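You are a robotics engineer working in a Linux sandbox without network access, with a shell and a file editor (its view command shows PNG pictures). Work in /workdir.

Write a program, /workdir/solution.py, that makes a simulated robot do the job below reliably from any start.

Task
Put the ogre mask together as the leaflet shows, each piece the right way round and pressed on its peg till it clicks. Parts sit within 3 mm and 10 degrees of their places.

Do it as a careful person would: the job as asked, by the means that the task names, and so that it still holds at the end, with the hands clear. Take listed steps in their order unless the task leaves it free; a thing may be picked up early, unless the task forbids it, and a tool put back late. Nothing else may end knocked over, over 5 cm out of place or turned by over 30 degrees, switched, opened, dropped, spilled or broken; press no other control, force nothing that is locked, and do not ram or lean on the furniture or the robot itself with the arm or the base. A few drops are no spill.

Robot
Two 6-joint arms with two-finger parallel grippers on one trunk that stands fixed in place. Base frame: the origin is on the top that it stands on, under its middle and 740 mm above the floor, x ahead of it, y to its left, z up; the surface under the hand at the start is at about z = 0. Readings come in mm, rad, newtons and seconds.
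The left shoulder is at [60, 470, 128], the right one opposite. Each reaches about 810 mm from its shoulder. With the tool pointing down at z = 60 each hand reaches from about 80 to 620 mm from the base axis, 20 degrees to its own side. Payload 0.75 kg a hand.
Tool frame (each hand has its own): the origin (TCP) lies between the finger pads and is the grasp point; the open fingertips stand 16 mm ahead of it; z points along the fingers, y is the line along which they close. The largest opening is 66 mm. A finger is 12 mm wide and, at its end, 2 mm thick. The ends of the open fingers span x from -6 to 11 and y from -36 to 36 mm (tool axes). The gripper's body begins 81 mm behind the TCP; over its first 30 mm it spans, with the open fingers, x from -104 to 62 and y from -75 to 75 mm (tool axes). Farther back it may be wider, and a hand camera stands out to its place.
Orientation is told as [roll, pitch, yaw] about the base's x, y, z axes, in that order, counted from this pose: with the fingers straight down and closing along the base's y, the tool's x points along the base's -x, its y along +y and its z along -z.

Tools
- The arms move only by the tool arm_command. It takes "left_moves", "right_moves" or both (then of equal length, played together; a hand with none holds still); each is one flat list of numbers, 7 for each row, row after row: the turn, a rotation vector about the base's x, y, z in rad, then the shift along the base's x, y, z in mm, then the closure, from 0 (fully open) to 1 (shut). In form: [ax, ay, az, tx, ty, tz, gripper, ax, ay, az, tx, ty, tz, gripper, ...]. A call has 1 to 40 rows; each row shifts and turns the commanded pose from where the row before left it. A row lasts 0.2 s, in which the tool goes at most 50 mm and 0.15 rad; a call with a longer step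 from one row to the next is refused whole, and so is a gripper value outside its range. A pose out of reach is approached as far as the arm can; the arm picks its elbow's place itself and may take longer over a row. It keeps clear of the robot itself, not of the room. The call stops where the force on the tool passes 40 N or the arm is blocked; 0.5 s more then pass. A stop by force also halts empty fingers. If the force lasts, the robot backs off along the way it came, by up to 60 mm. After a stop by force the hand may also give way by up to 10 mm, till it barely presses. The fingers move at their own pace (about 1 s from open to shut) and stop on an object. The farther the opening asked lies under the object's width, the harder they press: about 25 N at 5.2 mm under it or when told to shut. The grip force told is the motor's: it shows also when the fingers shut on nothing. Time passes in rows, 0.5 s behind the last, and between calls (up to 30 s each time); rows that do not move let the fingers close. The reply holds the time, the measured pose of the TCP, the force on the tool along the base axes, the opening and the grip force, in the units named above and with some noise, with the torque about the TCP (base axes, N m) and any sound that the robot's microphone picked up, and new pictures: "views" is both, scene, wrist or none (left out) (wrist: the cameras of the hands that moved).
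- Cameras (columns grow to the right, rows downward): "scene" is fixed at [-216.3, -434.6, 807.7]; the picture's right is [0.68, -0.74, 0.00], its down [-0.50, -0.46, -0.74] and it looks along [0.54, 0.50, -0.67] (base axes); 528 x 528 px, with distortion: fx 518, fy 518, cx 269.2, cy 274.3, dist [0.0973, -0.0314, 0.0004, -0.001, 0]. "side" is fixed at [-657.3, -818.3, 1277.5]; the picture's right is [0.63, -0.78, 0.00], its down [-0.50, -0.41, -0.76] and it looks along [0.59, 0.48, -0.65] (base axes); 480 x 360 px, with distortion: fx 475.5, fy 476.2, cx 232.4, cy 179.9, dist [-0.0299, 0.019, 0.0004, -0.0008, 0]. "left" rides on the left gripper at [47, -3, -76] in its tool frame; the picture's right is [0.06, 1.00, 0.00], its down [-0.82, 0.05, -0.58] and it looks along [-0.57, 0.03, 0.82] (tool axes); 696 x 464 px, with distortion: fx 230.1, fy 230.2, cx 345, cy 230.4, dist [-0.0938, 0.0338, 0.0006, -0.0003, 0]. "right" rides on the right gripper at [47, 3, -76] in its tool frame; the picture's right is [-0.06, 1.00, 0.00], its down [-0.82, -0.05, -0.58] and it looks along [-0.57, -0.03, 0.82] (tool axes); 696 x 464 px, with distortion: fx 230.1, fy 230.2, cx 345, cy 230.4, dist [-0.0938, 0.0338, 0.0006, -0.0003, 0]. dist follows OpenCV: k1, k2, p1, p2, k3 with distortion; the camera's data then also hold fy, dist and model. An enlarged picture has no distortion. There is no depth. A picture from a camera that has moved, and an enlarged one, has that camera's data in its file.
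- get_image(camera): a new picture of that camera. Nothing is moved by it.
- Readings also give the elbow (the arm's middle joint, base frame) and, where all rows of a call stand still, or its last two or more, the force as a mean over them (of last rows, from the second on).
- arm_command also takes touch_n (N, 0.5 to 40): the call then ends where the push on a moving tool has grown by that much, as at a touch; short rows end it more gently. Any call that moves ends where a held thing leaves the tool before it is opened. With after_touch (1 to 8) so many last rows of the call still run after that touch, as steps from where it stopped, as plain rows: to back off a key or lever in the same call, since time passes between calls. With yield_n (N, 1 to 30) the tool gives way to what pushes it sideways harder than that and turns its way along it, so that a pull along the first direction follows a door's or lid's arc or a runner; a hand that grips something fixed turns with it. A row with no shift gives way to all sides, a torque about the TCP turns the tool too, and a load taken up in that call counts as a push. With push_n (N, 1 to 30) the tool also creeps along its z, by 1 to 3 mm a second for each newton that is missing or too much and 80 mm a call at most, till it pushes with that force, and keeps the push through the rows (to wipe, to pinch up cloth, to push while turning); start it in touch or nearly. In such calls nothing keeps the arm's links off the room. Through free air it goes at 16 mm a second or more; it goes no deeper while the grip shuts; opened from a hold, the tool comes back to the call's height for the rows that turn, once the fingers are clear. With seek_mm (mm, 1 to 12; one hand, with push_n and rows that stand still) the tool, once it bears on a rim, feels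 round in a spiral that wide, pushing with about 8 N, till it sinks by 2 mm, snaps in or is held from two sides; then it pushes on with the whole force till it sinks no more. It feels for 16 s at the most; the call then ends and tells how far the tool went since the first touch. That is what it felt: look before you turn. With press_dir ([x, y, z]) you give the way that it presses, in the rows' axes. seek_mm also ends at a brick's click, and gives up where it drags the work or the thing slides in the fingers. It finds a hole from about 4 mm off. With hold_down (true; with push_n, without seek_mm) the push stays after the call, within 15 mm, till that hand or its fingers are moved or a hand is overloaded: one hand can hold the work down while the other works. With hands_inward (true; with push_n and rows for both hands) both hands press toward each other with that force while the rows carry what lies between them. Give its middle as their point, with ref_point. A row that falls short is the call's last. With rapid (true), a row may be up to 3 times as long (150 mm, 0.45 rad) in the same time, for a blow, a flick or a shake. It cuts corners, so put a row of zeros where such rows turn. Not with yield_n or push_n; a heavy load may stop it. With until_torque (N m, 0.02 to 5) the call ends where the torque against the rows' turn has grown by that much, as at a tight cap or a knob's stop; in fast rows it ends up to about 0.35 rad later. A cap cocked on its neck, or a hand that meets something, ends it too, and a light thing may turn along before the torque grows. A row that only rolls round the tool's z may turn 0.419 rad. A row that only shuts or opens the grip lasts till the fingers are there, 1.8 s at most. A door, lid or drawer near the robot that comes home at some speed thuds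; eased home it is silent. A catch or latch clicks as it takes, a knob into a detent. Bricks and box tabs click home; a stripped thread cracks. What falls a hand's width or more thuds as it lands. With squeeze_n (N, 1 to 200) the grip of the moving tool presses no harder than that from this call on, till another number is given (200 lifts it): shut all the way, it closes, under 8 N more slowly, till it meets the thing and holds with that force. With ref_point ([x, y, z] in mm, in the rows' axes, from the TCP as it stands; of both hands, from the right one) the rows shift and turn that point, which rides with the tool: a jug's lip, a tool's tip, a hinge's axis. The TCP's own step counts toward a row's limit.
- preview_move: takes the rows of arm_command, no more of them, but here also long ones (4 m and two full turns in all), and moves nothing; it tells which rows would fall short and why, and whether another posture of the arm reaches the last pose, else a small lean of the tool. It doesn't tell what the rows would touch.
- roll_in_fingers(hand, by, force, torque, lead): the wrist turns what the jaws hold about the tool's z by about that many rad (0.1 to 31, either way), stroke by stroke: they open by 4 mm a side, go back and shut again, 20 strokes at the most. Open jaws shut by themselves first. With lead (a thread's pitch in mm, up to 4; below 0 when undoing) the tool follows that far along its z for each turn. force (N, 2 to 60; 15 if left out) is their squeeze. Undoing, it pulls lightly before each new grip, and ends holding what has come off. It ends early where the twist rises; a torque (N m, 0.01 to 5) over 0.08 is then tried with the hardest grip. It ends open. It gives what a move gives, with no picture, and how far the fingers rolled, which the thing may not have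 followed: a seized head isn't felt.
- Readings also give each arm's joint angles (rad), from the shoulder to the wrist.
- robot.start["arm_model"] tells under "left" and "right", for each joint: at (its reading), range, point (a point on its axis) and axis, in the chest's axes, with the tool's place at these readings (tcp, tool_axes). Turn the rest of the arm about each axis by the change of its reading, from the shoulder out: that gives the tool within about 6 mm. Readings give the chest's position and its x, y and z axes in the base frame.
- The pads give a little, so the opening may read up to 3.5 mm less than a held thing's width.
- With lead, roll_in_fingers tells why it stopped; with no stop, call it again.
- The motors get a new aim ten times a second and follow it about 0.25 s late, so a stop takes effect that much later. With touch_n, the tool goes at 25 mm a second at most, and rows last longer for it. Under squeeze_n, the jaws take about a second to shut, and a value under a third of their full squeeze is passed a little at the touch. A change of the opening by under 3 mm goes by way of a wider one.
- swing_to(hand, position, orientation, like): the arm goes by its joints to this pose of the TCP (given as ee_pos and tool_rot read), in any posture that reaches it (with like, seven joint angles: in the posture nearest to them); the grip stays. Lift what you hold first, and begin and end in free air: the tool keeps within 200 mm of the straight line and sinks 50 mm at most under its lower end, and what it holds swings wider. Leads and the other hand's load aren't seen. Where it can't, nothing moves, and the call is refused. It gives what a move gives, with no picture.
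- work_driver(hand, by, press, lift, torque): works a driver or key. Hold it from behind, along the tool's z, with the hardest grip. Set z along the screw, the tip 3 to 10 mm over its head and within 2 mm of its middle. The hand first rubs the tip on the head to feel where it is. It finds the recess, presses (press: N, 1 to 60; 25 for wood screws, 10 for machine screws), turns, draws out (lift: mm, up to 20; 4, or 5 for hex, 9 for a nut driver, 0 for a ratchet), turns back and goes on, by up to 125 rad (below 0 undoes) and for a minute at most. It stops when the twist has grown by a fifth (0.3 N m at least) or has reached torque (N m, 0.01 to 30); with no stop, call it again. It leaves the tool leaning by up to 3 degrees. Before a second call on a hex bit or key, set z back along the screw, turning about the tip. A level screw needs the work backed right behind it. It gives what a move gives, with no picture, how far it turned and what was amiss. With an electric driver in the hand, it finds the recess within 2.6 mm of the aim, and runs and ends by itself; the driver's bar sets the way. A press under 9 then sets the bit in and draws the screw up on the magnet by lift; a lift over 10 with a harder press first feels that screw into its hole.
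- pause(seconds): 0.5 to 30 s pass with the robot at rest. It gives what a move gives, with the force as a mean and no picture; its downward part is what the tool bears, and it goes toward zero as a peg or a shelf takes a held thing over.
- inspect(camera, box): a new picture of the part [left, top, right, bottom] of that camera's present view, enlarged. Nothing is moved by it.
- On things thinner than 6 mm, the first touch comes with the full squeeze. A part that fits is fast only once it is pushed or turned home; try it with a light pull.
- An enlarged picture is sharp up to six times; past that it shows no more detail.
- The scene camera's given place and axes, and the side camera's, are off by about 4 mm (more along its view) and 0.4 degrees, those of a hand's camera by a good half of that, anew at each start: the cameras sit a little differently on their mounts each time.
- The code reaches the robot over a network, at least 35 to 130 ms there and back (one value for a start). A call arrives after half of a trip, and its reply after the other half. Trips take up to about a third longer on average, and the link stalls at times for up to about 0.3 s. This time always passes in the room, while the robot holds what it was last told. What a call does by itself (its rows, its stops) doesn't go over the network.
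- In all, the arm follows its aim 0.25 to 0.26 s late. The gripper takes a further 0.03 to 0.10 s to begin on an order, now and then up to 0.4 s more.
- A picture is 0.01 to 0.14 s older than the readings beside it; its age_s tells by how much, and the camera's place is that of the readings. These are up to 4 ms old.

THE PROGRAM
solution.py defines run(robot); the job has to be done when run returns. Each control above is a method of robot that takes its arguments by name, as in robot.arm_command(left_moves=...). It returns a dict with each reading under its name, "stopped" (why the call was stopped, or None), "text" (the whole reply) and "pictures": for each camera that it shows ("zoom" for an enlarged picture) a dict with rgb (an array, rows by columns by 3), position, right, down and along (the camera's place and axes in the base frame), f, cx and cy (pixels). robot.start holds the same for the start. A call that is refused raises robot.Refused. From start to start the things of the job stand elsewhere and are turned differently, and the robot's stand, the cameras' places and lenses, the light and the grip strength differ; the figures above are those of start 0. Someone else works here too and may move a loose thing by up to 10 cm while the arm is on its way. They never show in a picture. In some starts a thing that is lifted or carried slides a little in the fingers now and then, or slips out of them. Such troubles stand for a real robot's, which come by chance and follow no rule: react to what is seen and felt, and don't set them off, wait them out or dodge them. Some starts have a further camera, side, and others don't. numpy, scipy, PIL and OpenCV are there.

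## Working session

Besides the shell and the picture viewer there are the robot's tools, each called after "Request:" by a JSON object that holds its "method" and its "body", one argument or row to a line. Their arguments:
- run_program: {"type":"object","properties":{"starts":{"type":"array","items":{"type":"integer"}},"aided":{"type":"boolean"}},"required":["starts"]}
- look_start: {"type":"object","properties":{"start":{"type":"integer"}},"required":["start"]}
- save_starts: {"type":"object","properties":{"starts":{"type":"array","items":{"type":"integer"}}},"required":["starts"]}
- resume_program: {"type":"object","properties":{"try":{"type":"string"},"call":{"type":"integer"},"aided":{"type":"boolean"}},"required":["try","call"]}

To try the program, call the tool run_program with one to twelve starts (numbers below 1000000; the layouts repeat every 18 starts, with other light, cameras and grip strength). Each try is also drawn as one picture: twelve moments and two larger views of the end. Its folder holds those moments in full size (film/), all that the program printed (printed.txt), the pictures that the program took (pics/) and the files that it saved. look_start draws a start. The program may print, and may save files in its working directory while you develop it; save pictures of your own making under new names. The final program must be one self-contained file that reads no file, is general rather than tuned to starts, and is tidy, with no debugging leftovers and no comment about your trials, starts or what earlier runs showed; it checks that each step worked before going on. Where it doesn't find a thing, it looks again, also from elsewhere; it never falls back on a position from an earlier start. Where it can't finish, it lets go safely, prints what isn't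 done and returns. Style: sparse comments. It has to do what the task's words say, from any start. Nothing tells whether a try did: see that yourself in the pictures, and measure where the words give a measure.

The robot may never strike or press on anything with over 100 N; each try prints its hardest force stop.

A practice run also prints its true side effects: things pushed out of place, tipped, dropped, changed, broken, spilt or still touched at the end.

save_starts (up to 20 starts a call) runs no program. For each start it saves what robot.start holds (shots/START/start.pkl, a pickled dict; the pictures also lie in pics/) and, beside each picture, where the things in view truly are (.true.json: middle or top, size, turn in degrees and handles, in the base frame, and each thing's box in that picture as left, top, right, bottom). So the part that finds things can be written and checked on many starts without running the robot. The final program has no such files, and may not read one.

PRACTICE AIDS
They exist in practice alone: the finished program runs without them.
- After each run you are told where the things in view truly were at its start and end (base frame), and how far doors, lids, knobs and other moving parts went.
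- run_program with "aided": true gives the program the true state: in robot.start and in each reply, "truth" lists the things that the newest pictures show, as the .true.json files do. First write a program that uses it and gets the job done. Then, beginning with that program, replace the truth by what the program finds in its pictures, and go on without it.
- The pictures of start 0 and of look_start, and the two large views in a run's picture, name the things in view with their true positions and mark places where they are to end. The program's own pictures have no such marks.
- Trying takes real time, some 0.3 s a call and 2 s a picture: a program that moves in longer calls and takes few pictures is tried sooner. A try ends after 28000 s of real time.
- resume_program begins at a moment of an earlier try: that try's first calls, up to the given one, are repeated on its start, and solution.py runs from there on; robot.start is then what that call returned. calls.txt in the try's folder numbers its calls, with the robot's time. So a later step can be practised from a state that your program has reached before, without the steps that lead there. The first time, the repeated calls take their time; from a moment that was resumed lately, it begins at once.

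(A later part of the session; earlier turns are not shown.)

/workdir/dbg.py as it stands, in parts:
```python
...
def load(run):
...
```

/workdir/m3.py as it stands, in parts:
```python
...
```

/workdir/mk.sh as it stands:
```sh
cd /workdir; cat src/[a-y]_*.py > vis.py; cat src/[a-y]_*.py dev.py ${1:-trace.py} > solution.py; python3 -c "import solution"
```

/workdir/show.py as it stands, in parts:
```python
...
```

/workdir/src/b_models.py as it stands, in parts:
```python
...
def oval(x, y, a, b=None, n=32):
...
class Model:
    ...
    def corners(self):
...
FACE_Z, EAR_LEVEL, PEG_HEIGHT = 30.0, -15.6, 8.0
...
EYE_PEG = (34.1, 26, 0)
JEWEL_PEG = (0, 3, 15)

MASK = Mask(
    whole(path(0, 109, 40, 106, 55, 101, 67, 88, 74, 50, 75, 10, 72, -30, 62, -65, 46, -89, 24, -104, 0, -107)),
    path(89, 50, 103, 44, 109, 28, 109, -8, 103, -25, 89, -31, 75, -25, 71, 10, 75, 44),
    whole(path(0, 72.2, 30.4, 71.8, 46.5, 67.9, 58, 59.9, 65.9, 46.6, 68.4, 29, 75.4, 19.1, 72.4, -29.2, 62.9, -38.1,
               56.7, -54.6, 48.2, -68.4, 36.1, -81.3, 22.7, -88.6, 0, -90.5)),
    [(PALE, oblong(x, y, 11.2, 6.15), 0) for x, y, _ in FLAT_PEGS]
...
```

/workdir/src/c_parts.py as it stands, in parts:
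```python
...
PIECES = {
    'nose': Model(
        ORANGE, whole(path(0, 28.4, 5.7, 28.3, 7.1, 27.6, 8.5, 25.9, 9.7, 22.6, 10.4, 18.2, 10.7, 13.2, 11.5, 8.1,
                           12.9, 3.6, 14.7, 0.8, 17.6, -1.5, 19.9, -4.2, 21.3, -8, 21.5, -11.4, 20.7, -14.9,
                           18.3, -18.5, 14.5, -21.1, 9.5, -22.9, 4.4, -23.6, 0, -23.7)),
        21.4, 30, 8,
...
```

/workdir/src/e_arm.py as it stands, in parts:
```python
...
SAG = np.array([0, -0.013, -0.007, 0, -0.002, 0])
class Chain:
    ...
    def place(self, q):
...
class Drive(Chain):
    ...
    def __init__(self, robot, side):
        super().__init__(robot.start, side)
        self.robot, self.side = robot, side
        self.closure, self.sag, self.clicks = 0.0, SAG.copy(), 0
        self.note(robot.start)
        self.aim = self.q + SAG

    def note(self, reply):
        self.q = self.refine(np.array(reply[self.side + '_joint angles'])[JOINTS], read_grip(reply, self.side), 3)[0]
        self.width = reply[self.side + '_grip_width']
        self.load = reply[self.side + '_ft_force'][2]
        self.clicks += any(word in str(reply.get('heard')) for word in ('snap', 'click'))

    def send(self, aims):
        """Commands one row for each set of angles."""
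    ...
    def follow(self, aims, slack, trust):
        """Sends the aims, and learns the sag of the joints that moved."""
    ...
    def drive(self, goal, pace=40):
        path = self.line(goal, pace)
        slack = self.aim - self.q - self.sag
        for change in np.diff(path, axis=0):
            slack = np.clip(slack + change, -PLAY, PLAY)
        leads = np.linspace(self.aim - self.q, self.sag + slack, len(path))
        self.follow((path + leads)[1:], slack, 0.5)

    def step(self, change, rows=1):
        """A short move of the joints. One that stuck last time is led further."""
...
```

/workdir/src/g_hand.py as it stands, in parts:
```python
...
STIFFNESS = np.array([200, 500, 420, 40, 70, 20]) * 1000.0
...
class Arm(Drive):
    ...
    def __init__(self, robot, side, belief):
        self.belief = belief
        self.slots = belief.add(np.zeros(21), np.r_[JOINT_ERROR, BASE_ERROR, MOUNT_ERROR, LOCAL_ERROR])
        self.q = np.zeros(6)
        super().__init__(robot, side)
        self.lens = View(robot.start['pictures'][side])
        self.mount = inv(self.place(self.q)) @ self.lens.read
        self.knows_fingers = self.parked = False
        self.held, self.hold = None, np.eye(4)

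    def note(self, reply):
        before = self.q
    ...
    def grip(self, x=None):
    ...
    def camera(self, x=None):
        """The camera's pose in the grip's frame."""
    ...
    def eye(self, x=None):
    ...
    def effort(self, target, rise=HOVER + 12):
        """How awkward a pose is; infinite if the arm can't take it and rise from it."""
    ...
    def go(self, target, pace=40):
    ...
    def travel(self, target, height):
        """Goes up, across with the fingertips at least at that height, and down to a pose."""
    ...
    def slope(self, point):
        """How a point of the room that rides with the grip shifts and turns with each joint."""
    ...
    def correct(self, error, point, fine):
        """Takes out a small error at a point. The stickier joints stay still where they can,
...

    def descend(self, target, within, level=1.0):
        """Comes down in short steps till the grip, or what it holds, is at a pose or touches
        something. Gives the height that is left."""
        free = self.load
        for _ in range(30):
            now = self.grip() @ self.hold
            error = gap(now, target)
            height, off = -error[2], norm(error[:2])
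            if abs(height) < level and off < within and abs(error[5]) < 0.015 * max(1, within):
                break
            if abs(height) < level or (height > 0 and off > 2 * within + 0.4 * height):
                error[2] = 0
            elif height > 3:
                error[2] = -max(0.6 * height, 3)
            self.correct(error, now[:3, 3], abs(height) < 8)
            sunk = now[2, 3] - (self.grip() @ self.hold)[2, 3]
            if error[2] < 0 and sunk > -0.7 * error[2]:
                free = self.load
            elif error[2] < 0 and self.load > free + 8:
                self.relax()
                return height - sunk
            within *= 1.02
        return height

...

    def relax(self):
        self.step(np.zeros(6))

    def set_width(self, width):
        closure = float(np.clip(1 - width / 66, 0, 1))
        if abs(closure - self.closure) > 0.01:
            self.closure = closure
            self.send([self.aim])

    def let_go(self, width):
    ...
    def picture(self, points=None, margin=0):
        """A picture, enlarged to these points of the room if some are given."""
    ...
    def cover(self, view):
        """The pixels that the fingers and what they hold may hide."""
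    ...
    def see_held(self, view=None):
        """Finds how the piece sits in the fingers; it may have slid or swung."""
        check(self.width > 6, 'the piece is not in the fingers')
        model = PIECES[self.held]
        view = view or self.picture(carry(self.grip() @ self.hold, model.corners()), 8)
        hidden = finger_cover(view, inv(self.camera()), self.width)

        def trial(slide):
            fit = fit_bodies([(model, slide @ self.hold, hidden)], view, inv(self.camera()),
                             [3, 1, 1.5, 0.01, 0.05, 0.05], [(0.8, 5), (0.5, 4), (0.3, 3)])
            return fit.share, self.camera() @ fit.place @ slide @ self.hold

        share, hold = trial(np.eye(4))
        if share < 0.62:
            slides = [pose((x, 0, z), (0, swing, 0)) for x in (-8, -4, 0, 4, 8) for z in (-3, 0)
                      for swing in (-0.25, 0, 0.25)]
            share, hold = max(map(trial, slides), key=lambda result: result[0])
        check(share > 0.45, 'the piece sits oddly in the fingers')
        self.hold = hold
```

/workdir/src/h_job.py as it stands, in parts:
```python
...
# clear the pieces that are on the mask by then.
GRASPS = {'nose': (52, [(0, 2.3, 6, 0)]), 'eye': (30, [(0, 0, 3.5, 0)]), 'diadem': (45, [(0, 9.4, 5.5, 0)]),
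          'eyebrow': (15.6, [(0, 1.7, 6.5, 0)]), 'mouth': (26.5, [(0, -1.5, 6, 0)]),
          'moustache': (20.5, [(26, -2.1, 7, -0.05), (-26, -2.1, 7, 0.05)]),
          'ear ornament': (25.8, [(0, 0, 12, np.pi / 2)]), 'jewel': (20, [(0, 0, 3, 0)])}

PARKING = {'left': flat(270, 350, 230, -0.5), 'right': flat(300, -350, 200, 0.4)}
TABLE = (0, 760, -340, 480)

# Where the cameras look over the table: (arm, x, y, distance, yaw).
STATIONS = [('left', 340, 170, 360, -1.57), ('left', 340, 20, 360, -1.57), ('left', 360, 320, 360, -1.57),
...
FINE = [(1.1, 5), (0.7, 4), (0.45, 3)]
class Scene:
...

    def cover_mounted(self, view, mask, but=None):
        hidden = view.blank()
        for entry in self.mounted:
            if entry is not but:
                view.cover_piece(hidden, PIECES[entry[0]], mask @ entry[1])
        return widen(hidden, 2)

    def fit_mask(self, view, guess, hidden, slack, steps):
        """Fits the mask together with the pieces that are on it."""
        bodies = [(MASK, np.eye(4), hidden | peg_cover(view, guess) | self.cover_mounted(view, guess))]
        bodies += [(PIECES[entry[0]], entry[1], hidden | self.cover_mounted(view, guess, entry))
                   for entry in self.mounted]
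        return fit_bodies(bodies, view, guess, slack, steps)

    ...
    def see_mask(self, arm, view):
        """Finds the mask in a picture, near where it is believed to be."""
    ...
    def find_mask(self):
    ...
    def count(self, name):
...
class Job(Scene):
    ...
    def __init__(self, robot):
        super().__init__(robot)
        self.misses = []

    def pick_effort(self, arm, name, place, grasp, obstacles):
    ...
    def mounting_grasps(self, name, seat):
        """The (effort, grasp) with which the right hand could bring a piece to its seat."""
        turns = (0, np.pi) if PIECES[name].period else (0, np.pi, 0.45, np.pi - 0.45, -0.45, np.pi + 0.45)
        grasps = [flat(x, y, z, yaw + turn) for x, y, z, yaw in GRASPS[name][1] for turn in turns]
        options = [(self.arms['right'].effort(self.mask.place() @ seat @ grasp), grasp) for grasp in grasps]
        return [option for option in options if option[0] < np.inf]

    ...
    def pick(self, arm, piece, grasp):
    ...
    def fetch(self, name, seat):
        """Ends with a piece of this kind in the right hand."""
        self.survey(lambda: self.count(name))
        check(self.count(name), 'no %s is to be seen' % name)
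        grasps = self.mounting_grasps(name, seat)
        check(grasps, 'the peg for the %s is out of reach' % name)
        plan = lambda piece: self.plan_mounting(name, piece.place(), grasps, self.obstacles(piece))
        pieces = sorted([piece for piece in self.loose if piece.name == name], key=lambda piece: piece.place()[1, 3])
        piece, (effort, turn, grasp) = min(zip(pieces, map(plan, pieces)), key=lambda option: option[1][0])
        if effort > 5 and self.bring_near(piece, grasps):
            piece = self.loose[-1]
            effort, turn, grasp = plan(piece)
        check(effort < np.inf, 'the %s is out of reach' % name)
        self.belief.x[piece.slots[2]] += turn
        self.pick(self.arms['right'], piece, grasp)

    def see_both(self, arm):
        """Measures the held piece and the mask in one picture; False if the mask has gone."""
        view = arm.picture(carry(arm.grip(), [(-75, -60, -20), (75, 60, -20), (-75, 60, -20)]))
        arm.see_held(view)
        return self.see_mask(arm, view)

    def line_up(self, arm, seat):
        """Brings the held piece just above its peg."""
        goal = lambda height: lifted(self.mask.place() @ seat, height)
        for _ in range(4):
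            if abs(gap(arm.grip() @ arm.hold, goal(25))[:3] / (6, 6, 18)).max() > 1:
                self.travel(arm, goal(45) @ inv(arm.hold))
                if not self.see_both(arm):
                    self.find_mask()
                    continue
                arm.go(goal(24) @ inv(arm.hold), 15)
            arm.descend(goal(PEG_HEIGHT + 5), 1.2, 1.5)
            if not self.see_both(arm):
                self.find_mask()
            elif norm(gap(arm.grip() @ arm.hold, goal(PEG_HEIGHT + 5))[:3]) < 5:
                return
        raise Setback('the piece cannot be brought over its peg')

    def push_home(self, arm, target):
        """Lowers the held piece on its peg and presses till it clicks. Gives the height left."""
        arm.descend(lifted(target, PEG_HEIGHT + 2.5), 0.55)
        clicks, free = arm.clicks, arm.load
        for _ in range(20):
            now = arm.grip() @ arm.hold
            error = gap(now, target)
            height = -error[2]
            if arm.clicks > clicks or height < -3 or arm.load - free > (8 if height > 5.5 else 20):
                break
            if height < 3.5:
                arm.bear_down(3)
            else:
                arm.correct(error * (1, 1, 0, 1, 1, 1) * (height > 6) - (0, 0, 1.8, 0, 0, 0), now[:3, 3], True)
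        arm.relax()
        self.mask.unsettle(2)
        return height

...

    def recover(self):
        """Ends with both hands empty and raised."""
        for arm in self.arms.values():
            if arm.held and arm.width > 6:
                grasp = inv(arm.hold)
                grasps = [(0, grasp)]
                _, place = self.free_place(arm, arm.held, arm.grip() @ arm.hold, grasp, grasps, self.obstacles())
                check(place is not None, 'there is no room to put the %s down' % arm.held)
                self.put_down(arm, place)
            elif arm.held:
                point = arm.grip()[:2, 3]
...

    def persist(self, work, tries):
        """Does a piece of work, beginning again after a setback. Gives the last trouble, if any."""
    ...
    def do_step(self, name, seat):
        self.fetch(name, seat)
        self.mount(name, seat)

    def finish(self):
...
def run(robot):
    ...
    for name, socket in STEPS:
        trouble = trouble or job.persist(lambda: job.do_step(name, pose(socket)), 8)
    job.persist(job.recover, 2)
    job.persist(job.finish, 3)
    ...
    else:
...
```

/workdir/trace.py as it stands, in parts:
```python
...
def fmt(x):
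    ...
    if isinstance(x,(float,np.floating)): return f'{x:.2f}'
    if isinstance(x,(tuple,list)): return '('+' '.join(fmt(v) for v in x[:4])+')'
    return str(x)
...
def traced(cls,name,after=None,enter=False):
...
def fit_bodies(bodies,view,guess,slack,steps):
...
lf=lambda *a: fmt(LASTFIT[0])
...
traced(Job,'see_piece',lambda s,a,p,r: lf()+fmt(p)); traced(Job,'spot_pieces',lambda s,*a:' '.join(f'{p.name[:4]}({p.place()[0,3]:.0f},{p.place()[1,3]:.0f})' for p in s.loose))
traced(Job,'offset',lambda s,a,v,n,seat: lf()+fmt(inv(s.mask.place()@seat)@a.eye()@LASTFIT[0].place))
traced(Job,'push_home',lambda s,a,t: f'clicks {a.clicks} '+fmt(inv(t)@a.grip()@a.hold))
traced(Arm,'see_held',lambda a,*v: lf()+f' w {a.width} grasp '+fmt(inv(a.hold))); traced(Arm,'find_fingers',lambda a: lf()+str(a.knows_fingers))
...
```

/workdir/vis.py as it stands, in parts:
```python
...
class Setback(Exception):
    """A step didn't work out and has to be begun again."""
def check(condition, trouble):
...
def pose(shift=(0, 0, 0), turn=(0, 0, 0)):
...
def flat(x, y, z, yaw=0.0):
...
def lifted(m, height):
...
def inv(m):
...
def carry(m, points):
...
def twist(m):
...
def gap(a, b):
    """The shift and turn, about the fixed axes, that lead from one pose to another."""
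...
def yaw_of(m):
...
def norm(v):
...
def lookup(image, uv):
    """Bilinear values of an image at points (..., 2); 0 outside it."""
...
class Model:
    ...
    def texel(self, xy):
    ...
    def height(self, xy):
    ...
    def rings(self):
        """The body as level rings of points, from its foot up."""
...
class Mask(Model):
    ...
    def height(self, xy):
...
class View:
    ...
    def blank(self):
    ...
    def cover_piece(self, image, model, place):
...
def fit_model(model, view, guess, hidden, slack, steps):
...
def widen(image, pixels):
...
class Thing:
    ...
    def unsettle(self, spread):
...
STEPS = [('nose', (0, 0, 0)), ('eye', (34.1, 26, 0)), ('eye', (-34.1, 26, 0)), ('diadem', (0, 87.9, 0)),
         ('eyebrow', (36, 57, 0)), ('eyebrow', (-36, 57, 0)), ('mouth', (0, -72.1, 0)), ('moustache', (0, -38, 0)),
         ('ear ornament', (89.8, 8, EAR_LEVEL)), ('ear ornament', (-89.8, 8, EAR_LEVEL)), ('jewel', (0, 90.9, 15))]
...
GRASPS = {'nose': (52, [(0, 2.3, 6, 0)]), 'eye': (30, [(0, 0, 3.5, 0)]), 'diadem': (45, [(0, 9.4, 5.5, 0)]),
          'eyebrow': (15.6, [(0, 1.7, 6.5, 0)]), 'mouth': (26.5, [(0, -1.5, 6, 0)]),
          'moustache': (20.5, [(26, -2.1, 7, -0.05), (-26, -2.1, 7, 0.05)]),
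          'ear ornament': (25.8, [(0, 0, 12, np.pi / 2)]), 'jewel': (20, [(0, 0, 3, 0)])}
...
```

```bash
cd /workdir && grep -n "see_mask" runs/019_start3/trace.txt | tail -14 | cut -c1-120; python3 show.py 019_start3 2 685 690 705 754 812 829
```

```text
231: 542  see_mask R -> True [0] fit(0.88,317)mask<230.7 -131.8 30.0 | 0.0 0.0 -96.6>
235: 569  see_mask R -> True [0] fit(0.82,492)mask<230.1 -131.6 30.0 | 0.0 0.0 -96.4>
254: 614  see_mask R -> True [0] fit(0.87,1428)mask<230.1 -131.5 30.0 | 0.0 0.0 -96.4>
257: 619  see_mask R -> True [0] fit(0.82,764)mask<230.1 -131.6 30.0 | 0.0 0.0 -96.4>
261: 642  see_mask R -> True [0] fit(0.82,1032)mask<229.8 -131.5 30.0 | 0.0 0.0 -96.2>
280: 686  see_mask R -> True [0] fit(0.69,373)mask<229.9 -132.7 30.0 | 0.0 0.0 -96.2>
283: 690  see_mask R -> True [0] fit(0.66,200)mask<230.0 -132.8 30.0 | 0.0 0.0 -96.2>
287: 707  see_mask R -> False [0] fit(0.21,91)mask<230.0 -132.8 30.0 | 0.0 0.0 -96.2>
308: 751  see_mask R -> True [0] fit(0.76,618)mask<227.7 -139.0 30.0 | 0.0 0.0 -97.9>
311: 755  see_mask R -> True [0] fit(0.81,253)mask<227.7 -139.2 30.0 | 0.0 0.0 -98.0>
315: 769  see_mask R -> True [0] fit(0.76,290)mask<226.4 -143.3 30.0 | 0.0 0.0 -97.4>
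334: 809  see_mask R -> True [0] fit(0.83,1309)mask<226.2 -143.1 30.0 | 0.0 0.0 -97.3>
337: 813  see_mask R -> True [0] fit(0.80,866)mask<226.2 -143.1 30.0 | 0.0 0.0 -97.3>
341: 829  see_mask R -> True [0] fit(0.83,1191)mask<224.2 -143.5 30.0 | 0.0 0.0 -98.5>
```

View /workdir/v/a.png

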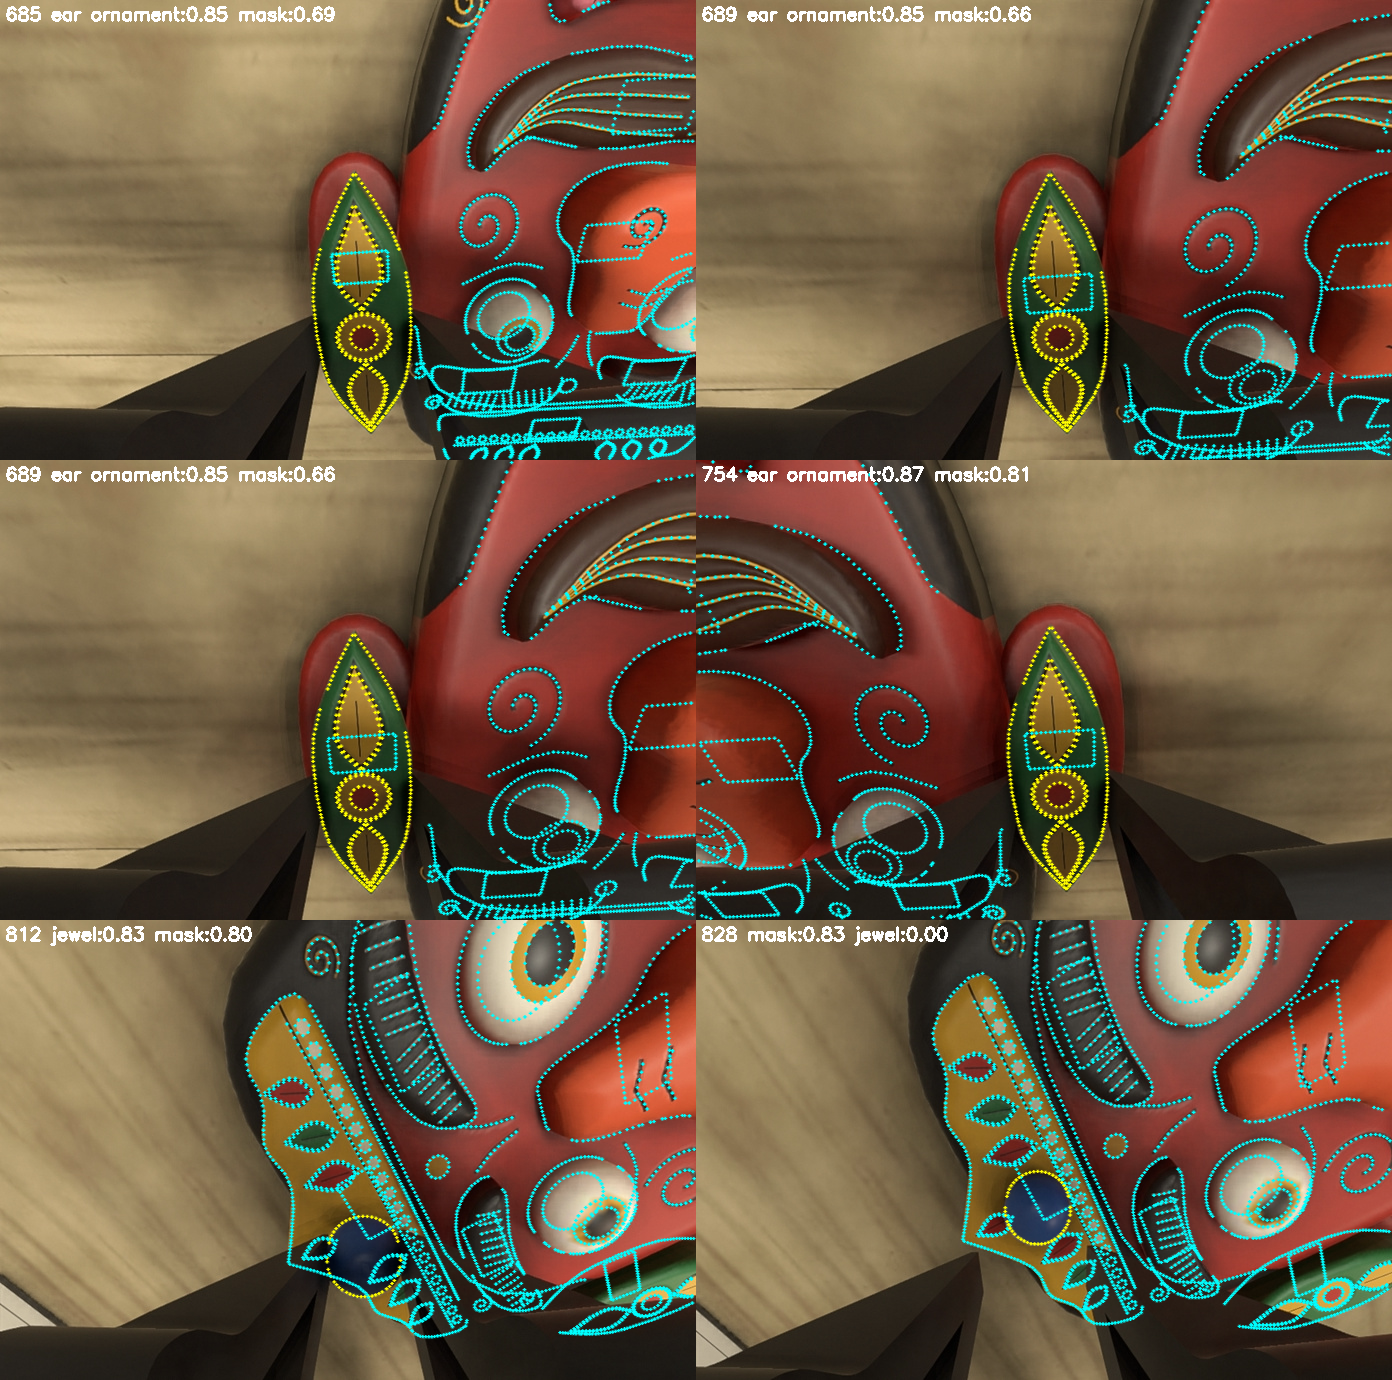

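```bash
cd /workdir && python3 m3.py moust | grep " r " | cut -c1-140 | awk 'NR%2==0' | head -30; python3 - <<'E'
from dbg import *
import collections
for r in ['019_start2','019_start4','019_start0']:
    L=pickle.load(open(f'runs/{r}/log.pkl','rb')); print(collections.Counter((d['call'],str(d.get('heard'))) for d in L))
print([k for k in L[2]]); print(L[2]['text'][:600])
def clear(k,g,w,floor,extra=1.3):
    name,s=STEPS[k]; P=[]
    for t in np.arange(0,30,1.):
        for x in np.linspace(-1,1,9):
            for side in (1,-1): P.append((x*(4.9+.173*t),side*(w/2+extra+2+.56*t),t))
    P=carry(pose(s)@pose((0,0,floor))@flat(*g),P); best=(99,'')
    for n,q in STEPS[:k]:
        m=PIECES[n]; R=m.rings(); S=np.vstack([R[0]+(R[1]-R[0])*t for t in np.linspace(0,1,20)]+list(R[2:]))+q
        d=cKDTree(S).query(P)[0]; rel=P-q
        ins=(lookup(m.depth,m.texel(rel[None,:,:2]))[0]>0)&(rel[:,2]<m.height(rel[None,:,:2])[0])
        best=min(best,(np.where(ins,-d,d).min().round(1),n))
    return best
for k,(n,s) in enumerate(STEPS): print(n,clear(k,GRASPS[n][1][0],GRASPS[n][0],0))
for z in (6.5,7.5,8): print('brow',z,clear(4,(0,1.7,z,0),15.6,0))
for x in (24,26,28,30): print('mous',x,[clear(7,(x,-2.1,7,-.05),20.5,f) for f in (0,2,3)])
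E
```

```text
018_start1 536 r 0.91 [ -26.6   -1.8    6.9   -0.2   -0.9 -178. ] 0.91 [ -26.6   -1.8    6.8    0.    -0.9 -178. ] 19.5
019_start0 504 r 0.59 [ 26.9  -2.5   8.    0.3  -1.7 178.6] 0.59 [ 26.   -2.4   6.5   0.3  -0.9 178.6] 19.8
019_start0 512 r 0.86 [ 24.4  -2.    4.    0.3   1.8 178.7] 0.85 [ 24.   -1.9   2.9   0.2   1.9 178.6] 19.8
019_start2 601 r 0.67 [ 27.5  -1.9   7.   -0.2   0.8 176.2] 0.67 [ 27.9  -1.9   7.8  -0.4   0.4 176.2] 19.9
019_start2 609 r 0.80 [ 26.3  -1.8   5.4  -0.1   2.9 176.4] 0.80 [ 26.2  -1.7   5.   -0.3   3.1 176.4] 19.9
019_start2 641 r 0.82 [ 26.6  -1.8   5.7  -0.7  -5.8 176.5] 0.85 [ 26.4  -1.8   5.5  -0.8  -9.1 176.1] 19.9
019_start2 670 r 0.85 [ 26.2  -1.8   5.6  -1.2 -10.9 176.3] 0.84 [ 26.1  -1.8   5.2  -1.2 -12.  176.1] 19.9
019_start2 697 r 0.64 [ 26.6  -1.8   6.   -1.4 -12.8 176.1] 0.79 [ 27.1  -1.9   7.9  -1.4 -19.9 175.4] 19.9
019_start2 733 r 0.79 [ 26.6  -1.9   7.2   0.4   0.4 175.9] 0.84 [ 25.6  -1.7   4.4   0.4   2.9 176. ] 19.7
019_start2 755 r 0.81 [ 26.1  -1.8   5.3   0.1  -2.1 175.9] 0.84 [ 25.9  -1.8   4.7   0.   -4.8 175.4] 19.7
019_start2 783 r 0.85 [ 25.8  -1.8   5.   -0.6  -9.3 175.2] 0.87 [ 25.8  -1.8   4.7  -0.7 -11.  175. ] 19.7
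019_start2 805 r 0.85 [ 25.8  -1.8   4.7  -0.8 -11.  175. ] 0.87 [ 25.8  -1.8   4.6  -0.7 -11.2 175. ] 19.7
019_start2 847 r 0.59 [ 28.2  -2.   10.   -0.2  -0.3 175.4] 0.61 [ 28.   -2.1  10.2  -0.9  -0.4 175.4] 19.5
019_start2 854 r 0.83 [ 24.2  -1.7   6.5   0.    2.8 175.5] 0.82 [ 23.8  -1.6   5.3  -0.1   3.3 175.4] 19.5
019_start2 879 r 0.83 [ 24.2  -1.7   5.9  -0.8  -6.1 175.5] 0.86 [ 24.1  -1.7   5.6  -0.9  -8.5 175.2] 19.4
019_start2 909 r 0.86 [ 24.1  -1.7   5.7  -1.1  -9.5 175.2] 0.87 [ 24.   -1.7   5.5  -1.  -10.  175.1] 19.4
019_start3 610 r 0.80 [ -25.7   -2.1    7.9   -0.2   -1.  -176.5] 0.81 [ -25.8   -2.1    7.9   -0.5   -1.3 -176.5] 19.6
019_start3 618 r 0.90 [ -25.9   -1.9    7.4   -0.3   -0.2 -176.6] 0.90 [ -25.9   -1.9    7.3   -0.2   -0.2 -176.6] 19.5
019_start4 631 r 0.93 [ -25.3   -2.     7.6   -0.2   -0.7 -177.4] 0.93 [ -25.3   -2.     7.6   -0.3   -0.6 -177.4] 19.9
Counter({('arm_command', 'None'): 958, ('inspect', 'None'): 138, ('get_image', 'None'): 33, ('arm_command', 'snap'): 11, ('arm_command', 'pop'): 2, ('start', 'None'): 1})
Counter({('arm_command', 'None'): 726, ('inspect', 'None'): 120, ('get_image', 'None'): 31, ('arm_command', 'snap'): 12, ('arm_command', 'pop'): 2, ('start', 'None'): 1})
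Counter({('arm_command', 'None'): 698, ('get_image', 'None'): 122, ('inspect', 'None'): 114, ('arm_command', 'snap'): 9, ('start', 'None'): 1, ('arm_command', 'pop, pop'): 1})
['stopped', 'text', '2.88 times; it has an f, cx and cy of its own', 'pictures', 'tag', 'call', 'kw', 'fits']
2.88 times; it has an f, cx and cy of its own
nose (99, '')
eye (np.float64(6.0), 'nose')
eye (np.float64(5.9), 'nose')
diadem (np.float64(32.1), 'eye')
eyebrow (np.float64(1.5), 'diadem')
eyebrow (np.float64(1.5), 'diadem')
mouth (np.float64(20.4), 'nose')
moustache (np.float64(0.3), 'nose')
ear ornament (np.float64(16.2), 'eye')
ear ornament (np.float64(16.2), 'eye')
jewel (np.float64(3.2), 'diadem')
brow 6.5 (np.float64(1.5), 'diadem')
brow 7.5 (np.float64(2.0), 'diadem')
brow 8 (np.float64(2.2), 'diadem')
mous 24 [(np.float64(-1.4), 'nose'), (np.float64(-0.8), 'nose'), (np.float64(-0.6), 'nose')]
mous 26 [(np.float64(0.3), 'nose'), (np.float64(1.0), 'nose'), (np.float64(1.4), 'nose')]
mous 28 [(np.float64(0.6), 'mouth'), (np.float64(1.5), 'mouth'), (np.float64(1.9), 'mouth')]
mous 30 [(np.float64(0.7), 'mouth'), (np.float64(1.6), 'mouth'), (np.float64(2.1), 'mouth')]
```

```bash
cd /workdir && cp -r src v/src_019 && python3 - <<'E'
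def sub(f,a,b):
    s=open(f).read(); assert s.count(a)==1,(f,a[:60],s.count(a)); open(f,'w').write(s.replace(a,b))
def between(f,a,b,new):
    s=open(f).read(); i=s.index(a); j=s.index(b,i); open(f,'w').write(s[:i]+new+s[j:])
E_='src/e_arm.py';G='src/g_hand.py';H='src/h_job.py'
sub('src/b_models.py','JEWEL_PEG = (0, 3, 15)\n','')
sub(E_,"self.closure, self.sag, self.clicks = 0.0, SAG.copy(), 0","self.closure, self.snaps, self.pops = 0.0, 0, 0\n        self.sag, self.free_sag = SAG.copy(), SAG.copy()")
sub(E_,"        self.clicks += any(word in str(reply.get('heard')) for word in ('snap', 'click'))\n","        heard = str(reply.get('heard'))\n        self.snaps += heard.count('snap') + heard.count('click')\n        self.pops += heard.count('pop')\n")
sub(E_,"        self.follow((path + leads)[1:], slack, 0.5)\n","        self.follow((path + leads)[1:], slack, 0.5)\n        self.free_sag = self.sag.copy()\n")
s=open(E_).read().rstrip('\n')+'''

    def relax(self):
        """Takes the push off whatever the hand touches."""
        self.sag = self.free_sag.copy()
        self.send([self.q + self.sag] * 2)
'''
open(E_,'w').write(s)
between(G,"    def descend(","    def set_width",'''    def error(self, target):
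        """The shift and turn that would bring the grip, or what it holds, to a pose."""
        return gap(self.grip() @ self.hold, target)

    def advance(self, error, fine):
        """One correcting step; False if it was meant to go down and mostly didn't."""
        before = (self.grip() @ self.hold)[:3, 3]
        self.correct(error, before, fine)
        sunk = before[2] - (self.grip() @ self.hold)[2, 3]
        if error[2] < -2.5 and sunk > -0.7 * error[2]:
            self.free_load = max(self.load, (self.free_load + self.load) / 2)
        return error[2] >= 0 or sunk > -0.4 * error[2]

    def descend(self, target, within, level=1.0):
        """Comes down in short steps till the grip, or what it holds, is at a pose or touches
        something. Gives the height that is left."""
        for _ in range(30):
            error = self.error(target)
            height, off = -error[2], norm(error[:2])
            if abs(height) < level and off < within and abs(error[5]) < 0.015 * max(1, within):
                break
            if abs(height) < level or (height > 0 and off > 2 * within + 0.4 * height):
                error[2] = 0
            elif height > 3:
                error[2] = -max(0.6 * height, 3)
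            if not self.advance(error, abs(height) < 8) and self.load > self.free_load + 6:
                self.relax()
                break
            within *= 1.02
        return -self.error(target)[2]

    def push(self, target, floor):
        """Goes down a peg till it clicks, sticks, or is `floor` above the pose."""
        snaps, within, sinking = self.snaps, 0.55, True
        for _ in range(45):
            error = self.error(target)
            height, force = -error[2], self.load - self.free_load
            if self.snaps > snaps or height < floor or (not sinking and force > (4 if height > 5 else 20)):
                break
            if not sinking and force > 4:
                self.bear_down(3)
                continue
            if height > PEG_HEIGHT + 0.8 and norm(error[:2]) > within:
                error[2], within = 0, 1.05 * within
            else:
                error[2] = -1.7
            sinking = self.advance(error, True)
        self.relax()

    def bear_down(self, force):
        """Adds about so many newtons straight down at the grip, or at what it holds."""
        aim = self.aim - force * self.slope((self.grip() @ self.hold)[:3, 3])[:, 2] / STIFFNESS
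        self.send([aim, aim])

''')
sub(G,"        self.held, self.hold = None, np.eye(4)\n\n    def note","        self.held, self.hold, self.free_load = None, np.eye(4), 3.0\n\n    def note")
between(G,"        def trial(slide):","        check(share > 0.45",'''        swings = self.held != 'jewel'  # that one looks the same however it leans

        def trial(slide):
            fit = fit_bodies([(model, slide @ self.hold, hidden)], view, inv(self.camera()),
                             [3, 1, 2, 0.012, 0.12 if swings else 0.003, 0.05], [(0.8, 5), (0.5, 4), (0.5, 4), (0.3, 3)])
            return fit.share, self.camera() @ fit.place @ slide @ self.hold

        share, hold = trial(np.eye(4))
        if share < 0.65:
            slides = [pose((x, 0, z), (0, swing, 0)) for x in (-8, -4, 0, 4, 8) for z in (-3, 0)
                      for swing in ((-0.25, 0, 0.25) if swings else (0,))]
            other = max(map(trial, slides), key=lambda result: result[0])
            share, hold = other if other[0] > share + 0.08 else (share, hold)
''')
between(H,"GRASPS = {","PARKING =",'''GRASPS = {'nose': (52, [(0, 2.3, 6, 0)]), 'eye': (30, [(0, 0, 3.5, 0)]), 'diadem': (45, [(0, 9.4, 5.5, 0)]),
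          'eyebrow': (15.6, [(0, 1.7, 7.5, 0)]), 'mouth': (26.5, [(0, -1.5, 6, 0)]),
          'moustache': (20.5, [(28, -2.2, 7, -0.06), (-28, -2.2, 7, np.pi + 0.06)]),
          'ear ornament': (25.4, [(0, 0, 12, np.pi / 2)]), 'jewel': (20, [(0, 0, 3, 0)])}

# These leave the fingers no room at their seats: they are let go on the peg and then pressed.
CRAMPED = ('moustache', 'ear ornament')

''')
between(H,"    def cover_mounted(","    def fit_mask(",'''    def cover_mounted(self, view, mask, but=None):
        """The pixels that the mounted pieces may hide of the mask, or of one of them."""
        hidden = view.blank()
        for entry in self.mounted:
            name, seat = entry
            if but is None or (entry is not but and seat[2, 3] + PIECES[name].top > but[1][2, 3] + 1):
                view.cover_piece(hidden, PIECES[name], mask @ seat)
        return widen(hidden, 2)

''')
sub(H,"        turns = (0, np.pi) if PIECES[name].period else (0, np.pi, 0.45, np.pi - 0.45, -0.45, np.pi + 0.45)\n",
"        turns = (0, np.pi) if PIECES[name].period else (0, np.pi, 0.45, np.pi - 0.45, -0.45, np.pi + 0.45)\n        turns = (0,) if name == 'moustache' else turns  # its socket has to be on the camera's side\n")
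between(H,"    def see_both(","    def recover(",'''    def see_both(self, arm):
        """Measures the held piece and the mask in one picture; False if the mask has gone."""
        aside = np.clip(0.5 * (inv(arm.grip()) @ self.mask.place())[1, 3], -35, 35)
        view = arm.picture(carry(arm.grip(), [(-75, aside - 60, -20), (75, aside + 60, -20), (-75, aside + 60, -20)]))
        arm.see_held(view)
        return self.see_mask(arm, view)

    def line_up(self, arm, seat, grasp):
        """Brings the held piece just above its peg."""
        goal = lambda height: lifted(self.mask.place() @ seat, height)
        for _ in range(4):
            slid = twist(arm.hold @ grasp)
            check(abs(slid[0]) < 6 and abs(slid[2]) < 4 and norm(slid[3:5]) < 0.24, 'the piece has slid in the fingers')
            if abs(arm.error(goal(25))[:3] / (6, 6, 18)).max() > 1:
                self.travel(arm, goal(45) @ inv(arm.hold))
                if not self.see_both(arm):
                    self.find_mask()
                    continue
                arm.go(goal(24) @ inv(arm.hold), 15)
            arm.descend(goal(PEG_HEIGHT + 5), 1.2, 1.5)
            if not self.see_both(arm):
                self.find_mask()
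            elif norm(arm.error(goal(PEG_HEIGHT + 5))[:3]) < 5:
                return
        raise Setback('the piece cannot be brought over its peg')

    def latched(self):
        """How many pieces have clicked home and not come loose again."""
        return sum(arm.snaps - arm.pops for arm in self.arms.values()) + self.unheard

    def slip_on(self, arm, name, seat, grasp):
        """Ends with the held piece on its peg."""
        before = self.latched()
        for shift in [(0, 0), (0, 0), (0, 0), (0.9, 0), (-0.9, 0), (0, 0.9), (0, -0.9)]:
            self.line_up(arm, seat, grasp)
            target = self.mask.place() @ seat @ pose((*shift, 0))
            arm.descend(lifted(target, PEG_HEIGHT + 2.5), 1.0)
            arm.push(target, 3.2 if name in CRAMPED else -3)
            self.mask.unsettle(1.5)
            if self.latched() > before:
                self.see_both(arm)
                return
            if self.see_both(arm) and norm(arm.error(self.mask.place() @ seat)[:3]) < 4.7:
                return
            arm.go(lifted(arm.grip(), 8 + max(0, 8 + arm.error(target)[2])), 10)
            if self.latched() > before:
                arm.descend(target, 3)
                return
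        raise Setback('the %s does not go on its peg' % name)

    def press(self, arm, name, seat):
        """Presses a piece that sits on its peg with the shut fingertips."""
        top = PIECES[name].height(np.zeros((1, 1, 2)))[0, 0]
        if name == 'diadem':
            top += PIECES['jewel'].top if len(self.mounted) == len(STEPS) else PEG_HEIGHT
        point = (0, {'moustache': -2, 'diadem': 3}.get(name, 0), top)
        spot = lambda turn: self.mask.place() @ seat @ flat(*point, turn)
        now = yaw_of(inv(self.mask.place() @ seat) @ arm.grip())
        turn = min(now + np.arange(-3, 4) * np.pi / 4, key=lambda turn: arm.effort(spot(turn)) + 2 * abs(turn - now))
        self.travel(arm, lifted(spot(turn), 30))
        arm.set_width(0)
        check(self.see_mask(arm, arm.picture()), 'the mask is not where it was')
        arm.descend(lifted(spot(turn), 5), 1.0, 1.5)
        arm.push(spot(turn), -4)
        self.mask.unsettle(2)
        arm.go(lifted(arm.grip(), 45), 15)

    def offset(self, arm, view, entry):
        """How far a mounted piece in a picture is shifted and turned from its seat; None if it isn't seen."""
        name, seat = entry
        mask = inv(arm.eye()) @ self.mask.place()
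        hidden = arm.cover(view) | self.cover_mounted(view, mask, entry)
        lean = 0.003 if name == 'jewel' else 0.05
        fit = fit_model(PIECES[name], view, mask @ seat, hidden, [3, 3, 2, lean, lean, 0.15], FINE)
        return twist(inv(mask @ seat) @ fit.place) if fit.share > 0.5 and fit.count > 15 else None

    def look_at_seat(self, arm, entry):
        view = arm.picture(carry(self.mask.place() @ entry[1], oval(0, 0, 70, n=8) @ np.eye(2, 3)))
        if not self.see_mask(arm, view):
            self.find_mask()
            view = arm.picture(carry(self.mask.place(), MASK.corners()))
        return self.offset(arm, view, entry)

    def secure(self):
        """Presses the newest piece, and then those nearest to it, till no click is missing."""
        newest = self.mounted[-1]
        for name, seat in [newest] + sorted(self.mounted, key=lambda entry: norm(entry[1][:3, 3] - newest[1][:3, 3])):
            if self.latched() < len(self.mounted):
                self.press(self.arms['right'], name, seat)
        self.unheard += len(self.mounted) - self.latched()

    def mount(self, name, seat, grasp):
        arm = self.arms['right']
        self.slip_on(arm, name, seat, grasp)
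        arm.let_go(arm.width + 4)
        arm.go(lifted(arm.grip(), 50), 12)
        offset = self.look_at_seat(arm, (name, seat))
        check(offset is not None or self.latched() > len(self.mounted), 'the %s has come off' % name)
        self.mounted.append((name, seat if offset is None else seat @ flat(0, 0, 0, offset[5])))

''')
sub(H,"        self.misses = []\n","        self.misses, self.unheard = [], 0\n")
sub(H,'''"""Ends with a piece of this kind in the right hand."""''','''"""Ends with a piece of this kind in the right hand, and gives the grasp."""''')
sub(H,"        self.pick(self.arms['right'], piece, grasp)\n","        self.pick(self.arms['right'], piece, grasp)\n        return grasp\n")
sub(H,"        self.fetch(name, seat)\n        self.mount(name, seat)\n","        self.mount(name, seat, self.fetch(name, seat))\n")
sub(H,"lambda: job.do_step(name, pose(socket)), 8)\n","lambda: job.do_step(name, pose(socket)), 8) or job.persist(job.secure, 3)\n")
T='trace.py'
sub(T,"traced(Job,'offset',lambda s,a,v,n,seat: lf()+fmt(inv(s.mask.place()@seat)@a.eye()@LASTFIT[0].place))","traced(Job,'offset',lambda s,a,v,e: lf()+fmt(inv(s.mask.place()@e[1])@a.eye()@LASTFIT[0].place))")
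sub(T,"traced(Job,'push_home',lambda s,a,t: f'clicks {a.clicks} '+fmt(inv(t)@a.grip()@a.hold))","traced(Arm,'push',lambda a,t,f: f'snaps {a.snaps} free {a.free_load:.1f} '+fmt(inv(t)@a.grip()@a.hold))\ntraced(Job,'see_both',lambda s,a: a.held+' rel '+fmt(inv(s.mask.place()@pose(STEPS[len(s.mounted)][1]))@a.grip()@a.hold))")
E
sed -i 's/    if isinstance(x,(tuple,list)): return/    if isinstance(x,np.ndarray): return str(x.round(2))\n    if isinstance(x,(tuple,list)): return/' trace.py; bash mk.sh; sed -n '/def carrying_grasps/,/return sorted/p' src/h_job.py
```

```text
    def carrying_grasps(self, arm, piece, obstacles):
        """The (effort, grasp) with which a hand could move a piece, leaning if it has to."""
        width, [(_, y, z, yaw), *_] = GRASPS[piece.name]
        round_one, options = not piece.model.period, []
        for turn in np.arange(0, 6.2, np.pi / 6 if round_one else np.pi):
            for pitch in (0, 0.2, -0.2, 0.4, -0.4, 0.55, -0.55):
                for roll in (0,) if round_one else (0, 0.17, -0.17, 0.33, -0.33):
                    height = max(min(z, 5), 2 + abs(np.sin(roll)) * (width / 2 + 4))
                    grasp = flat(0, y, height, yaw + turn) @ pose(turn=(roll, pitch, 0))
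                    effort = self.pick_effort(arm, piece.name, piece.place(), grasp, obstacles)
                    options.append((effort + abs(roll) * width / 3, grasp))
        return sorted([option for option in options if option[0] < np.inf], key=lambda option: option[0])
```

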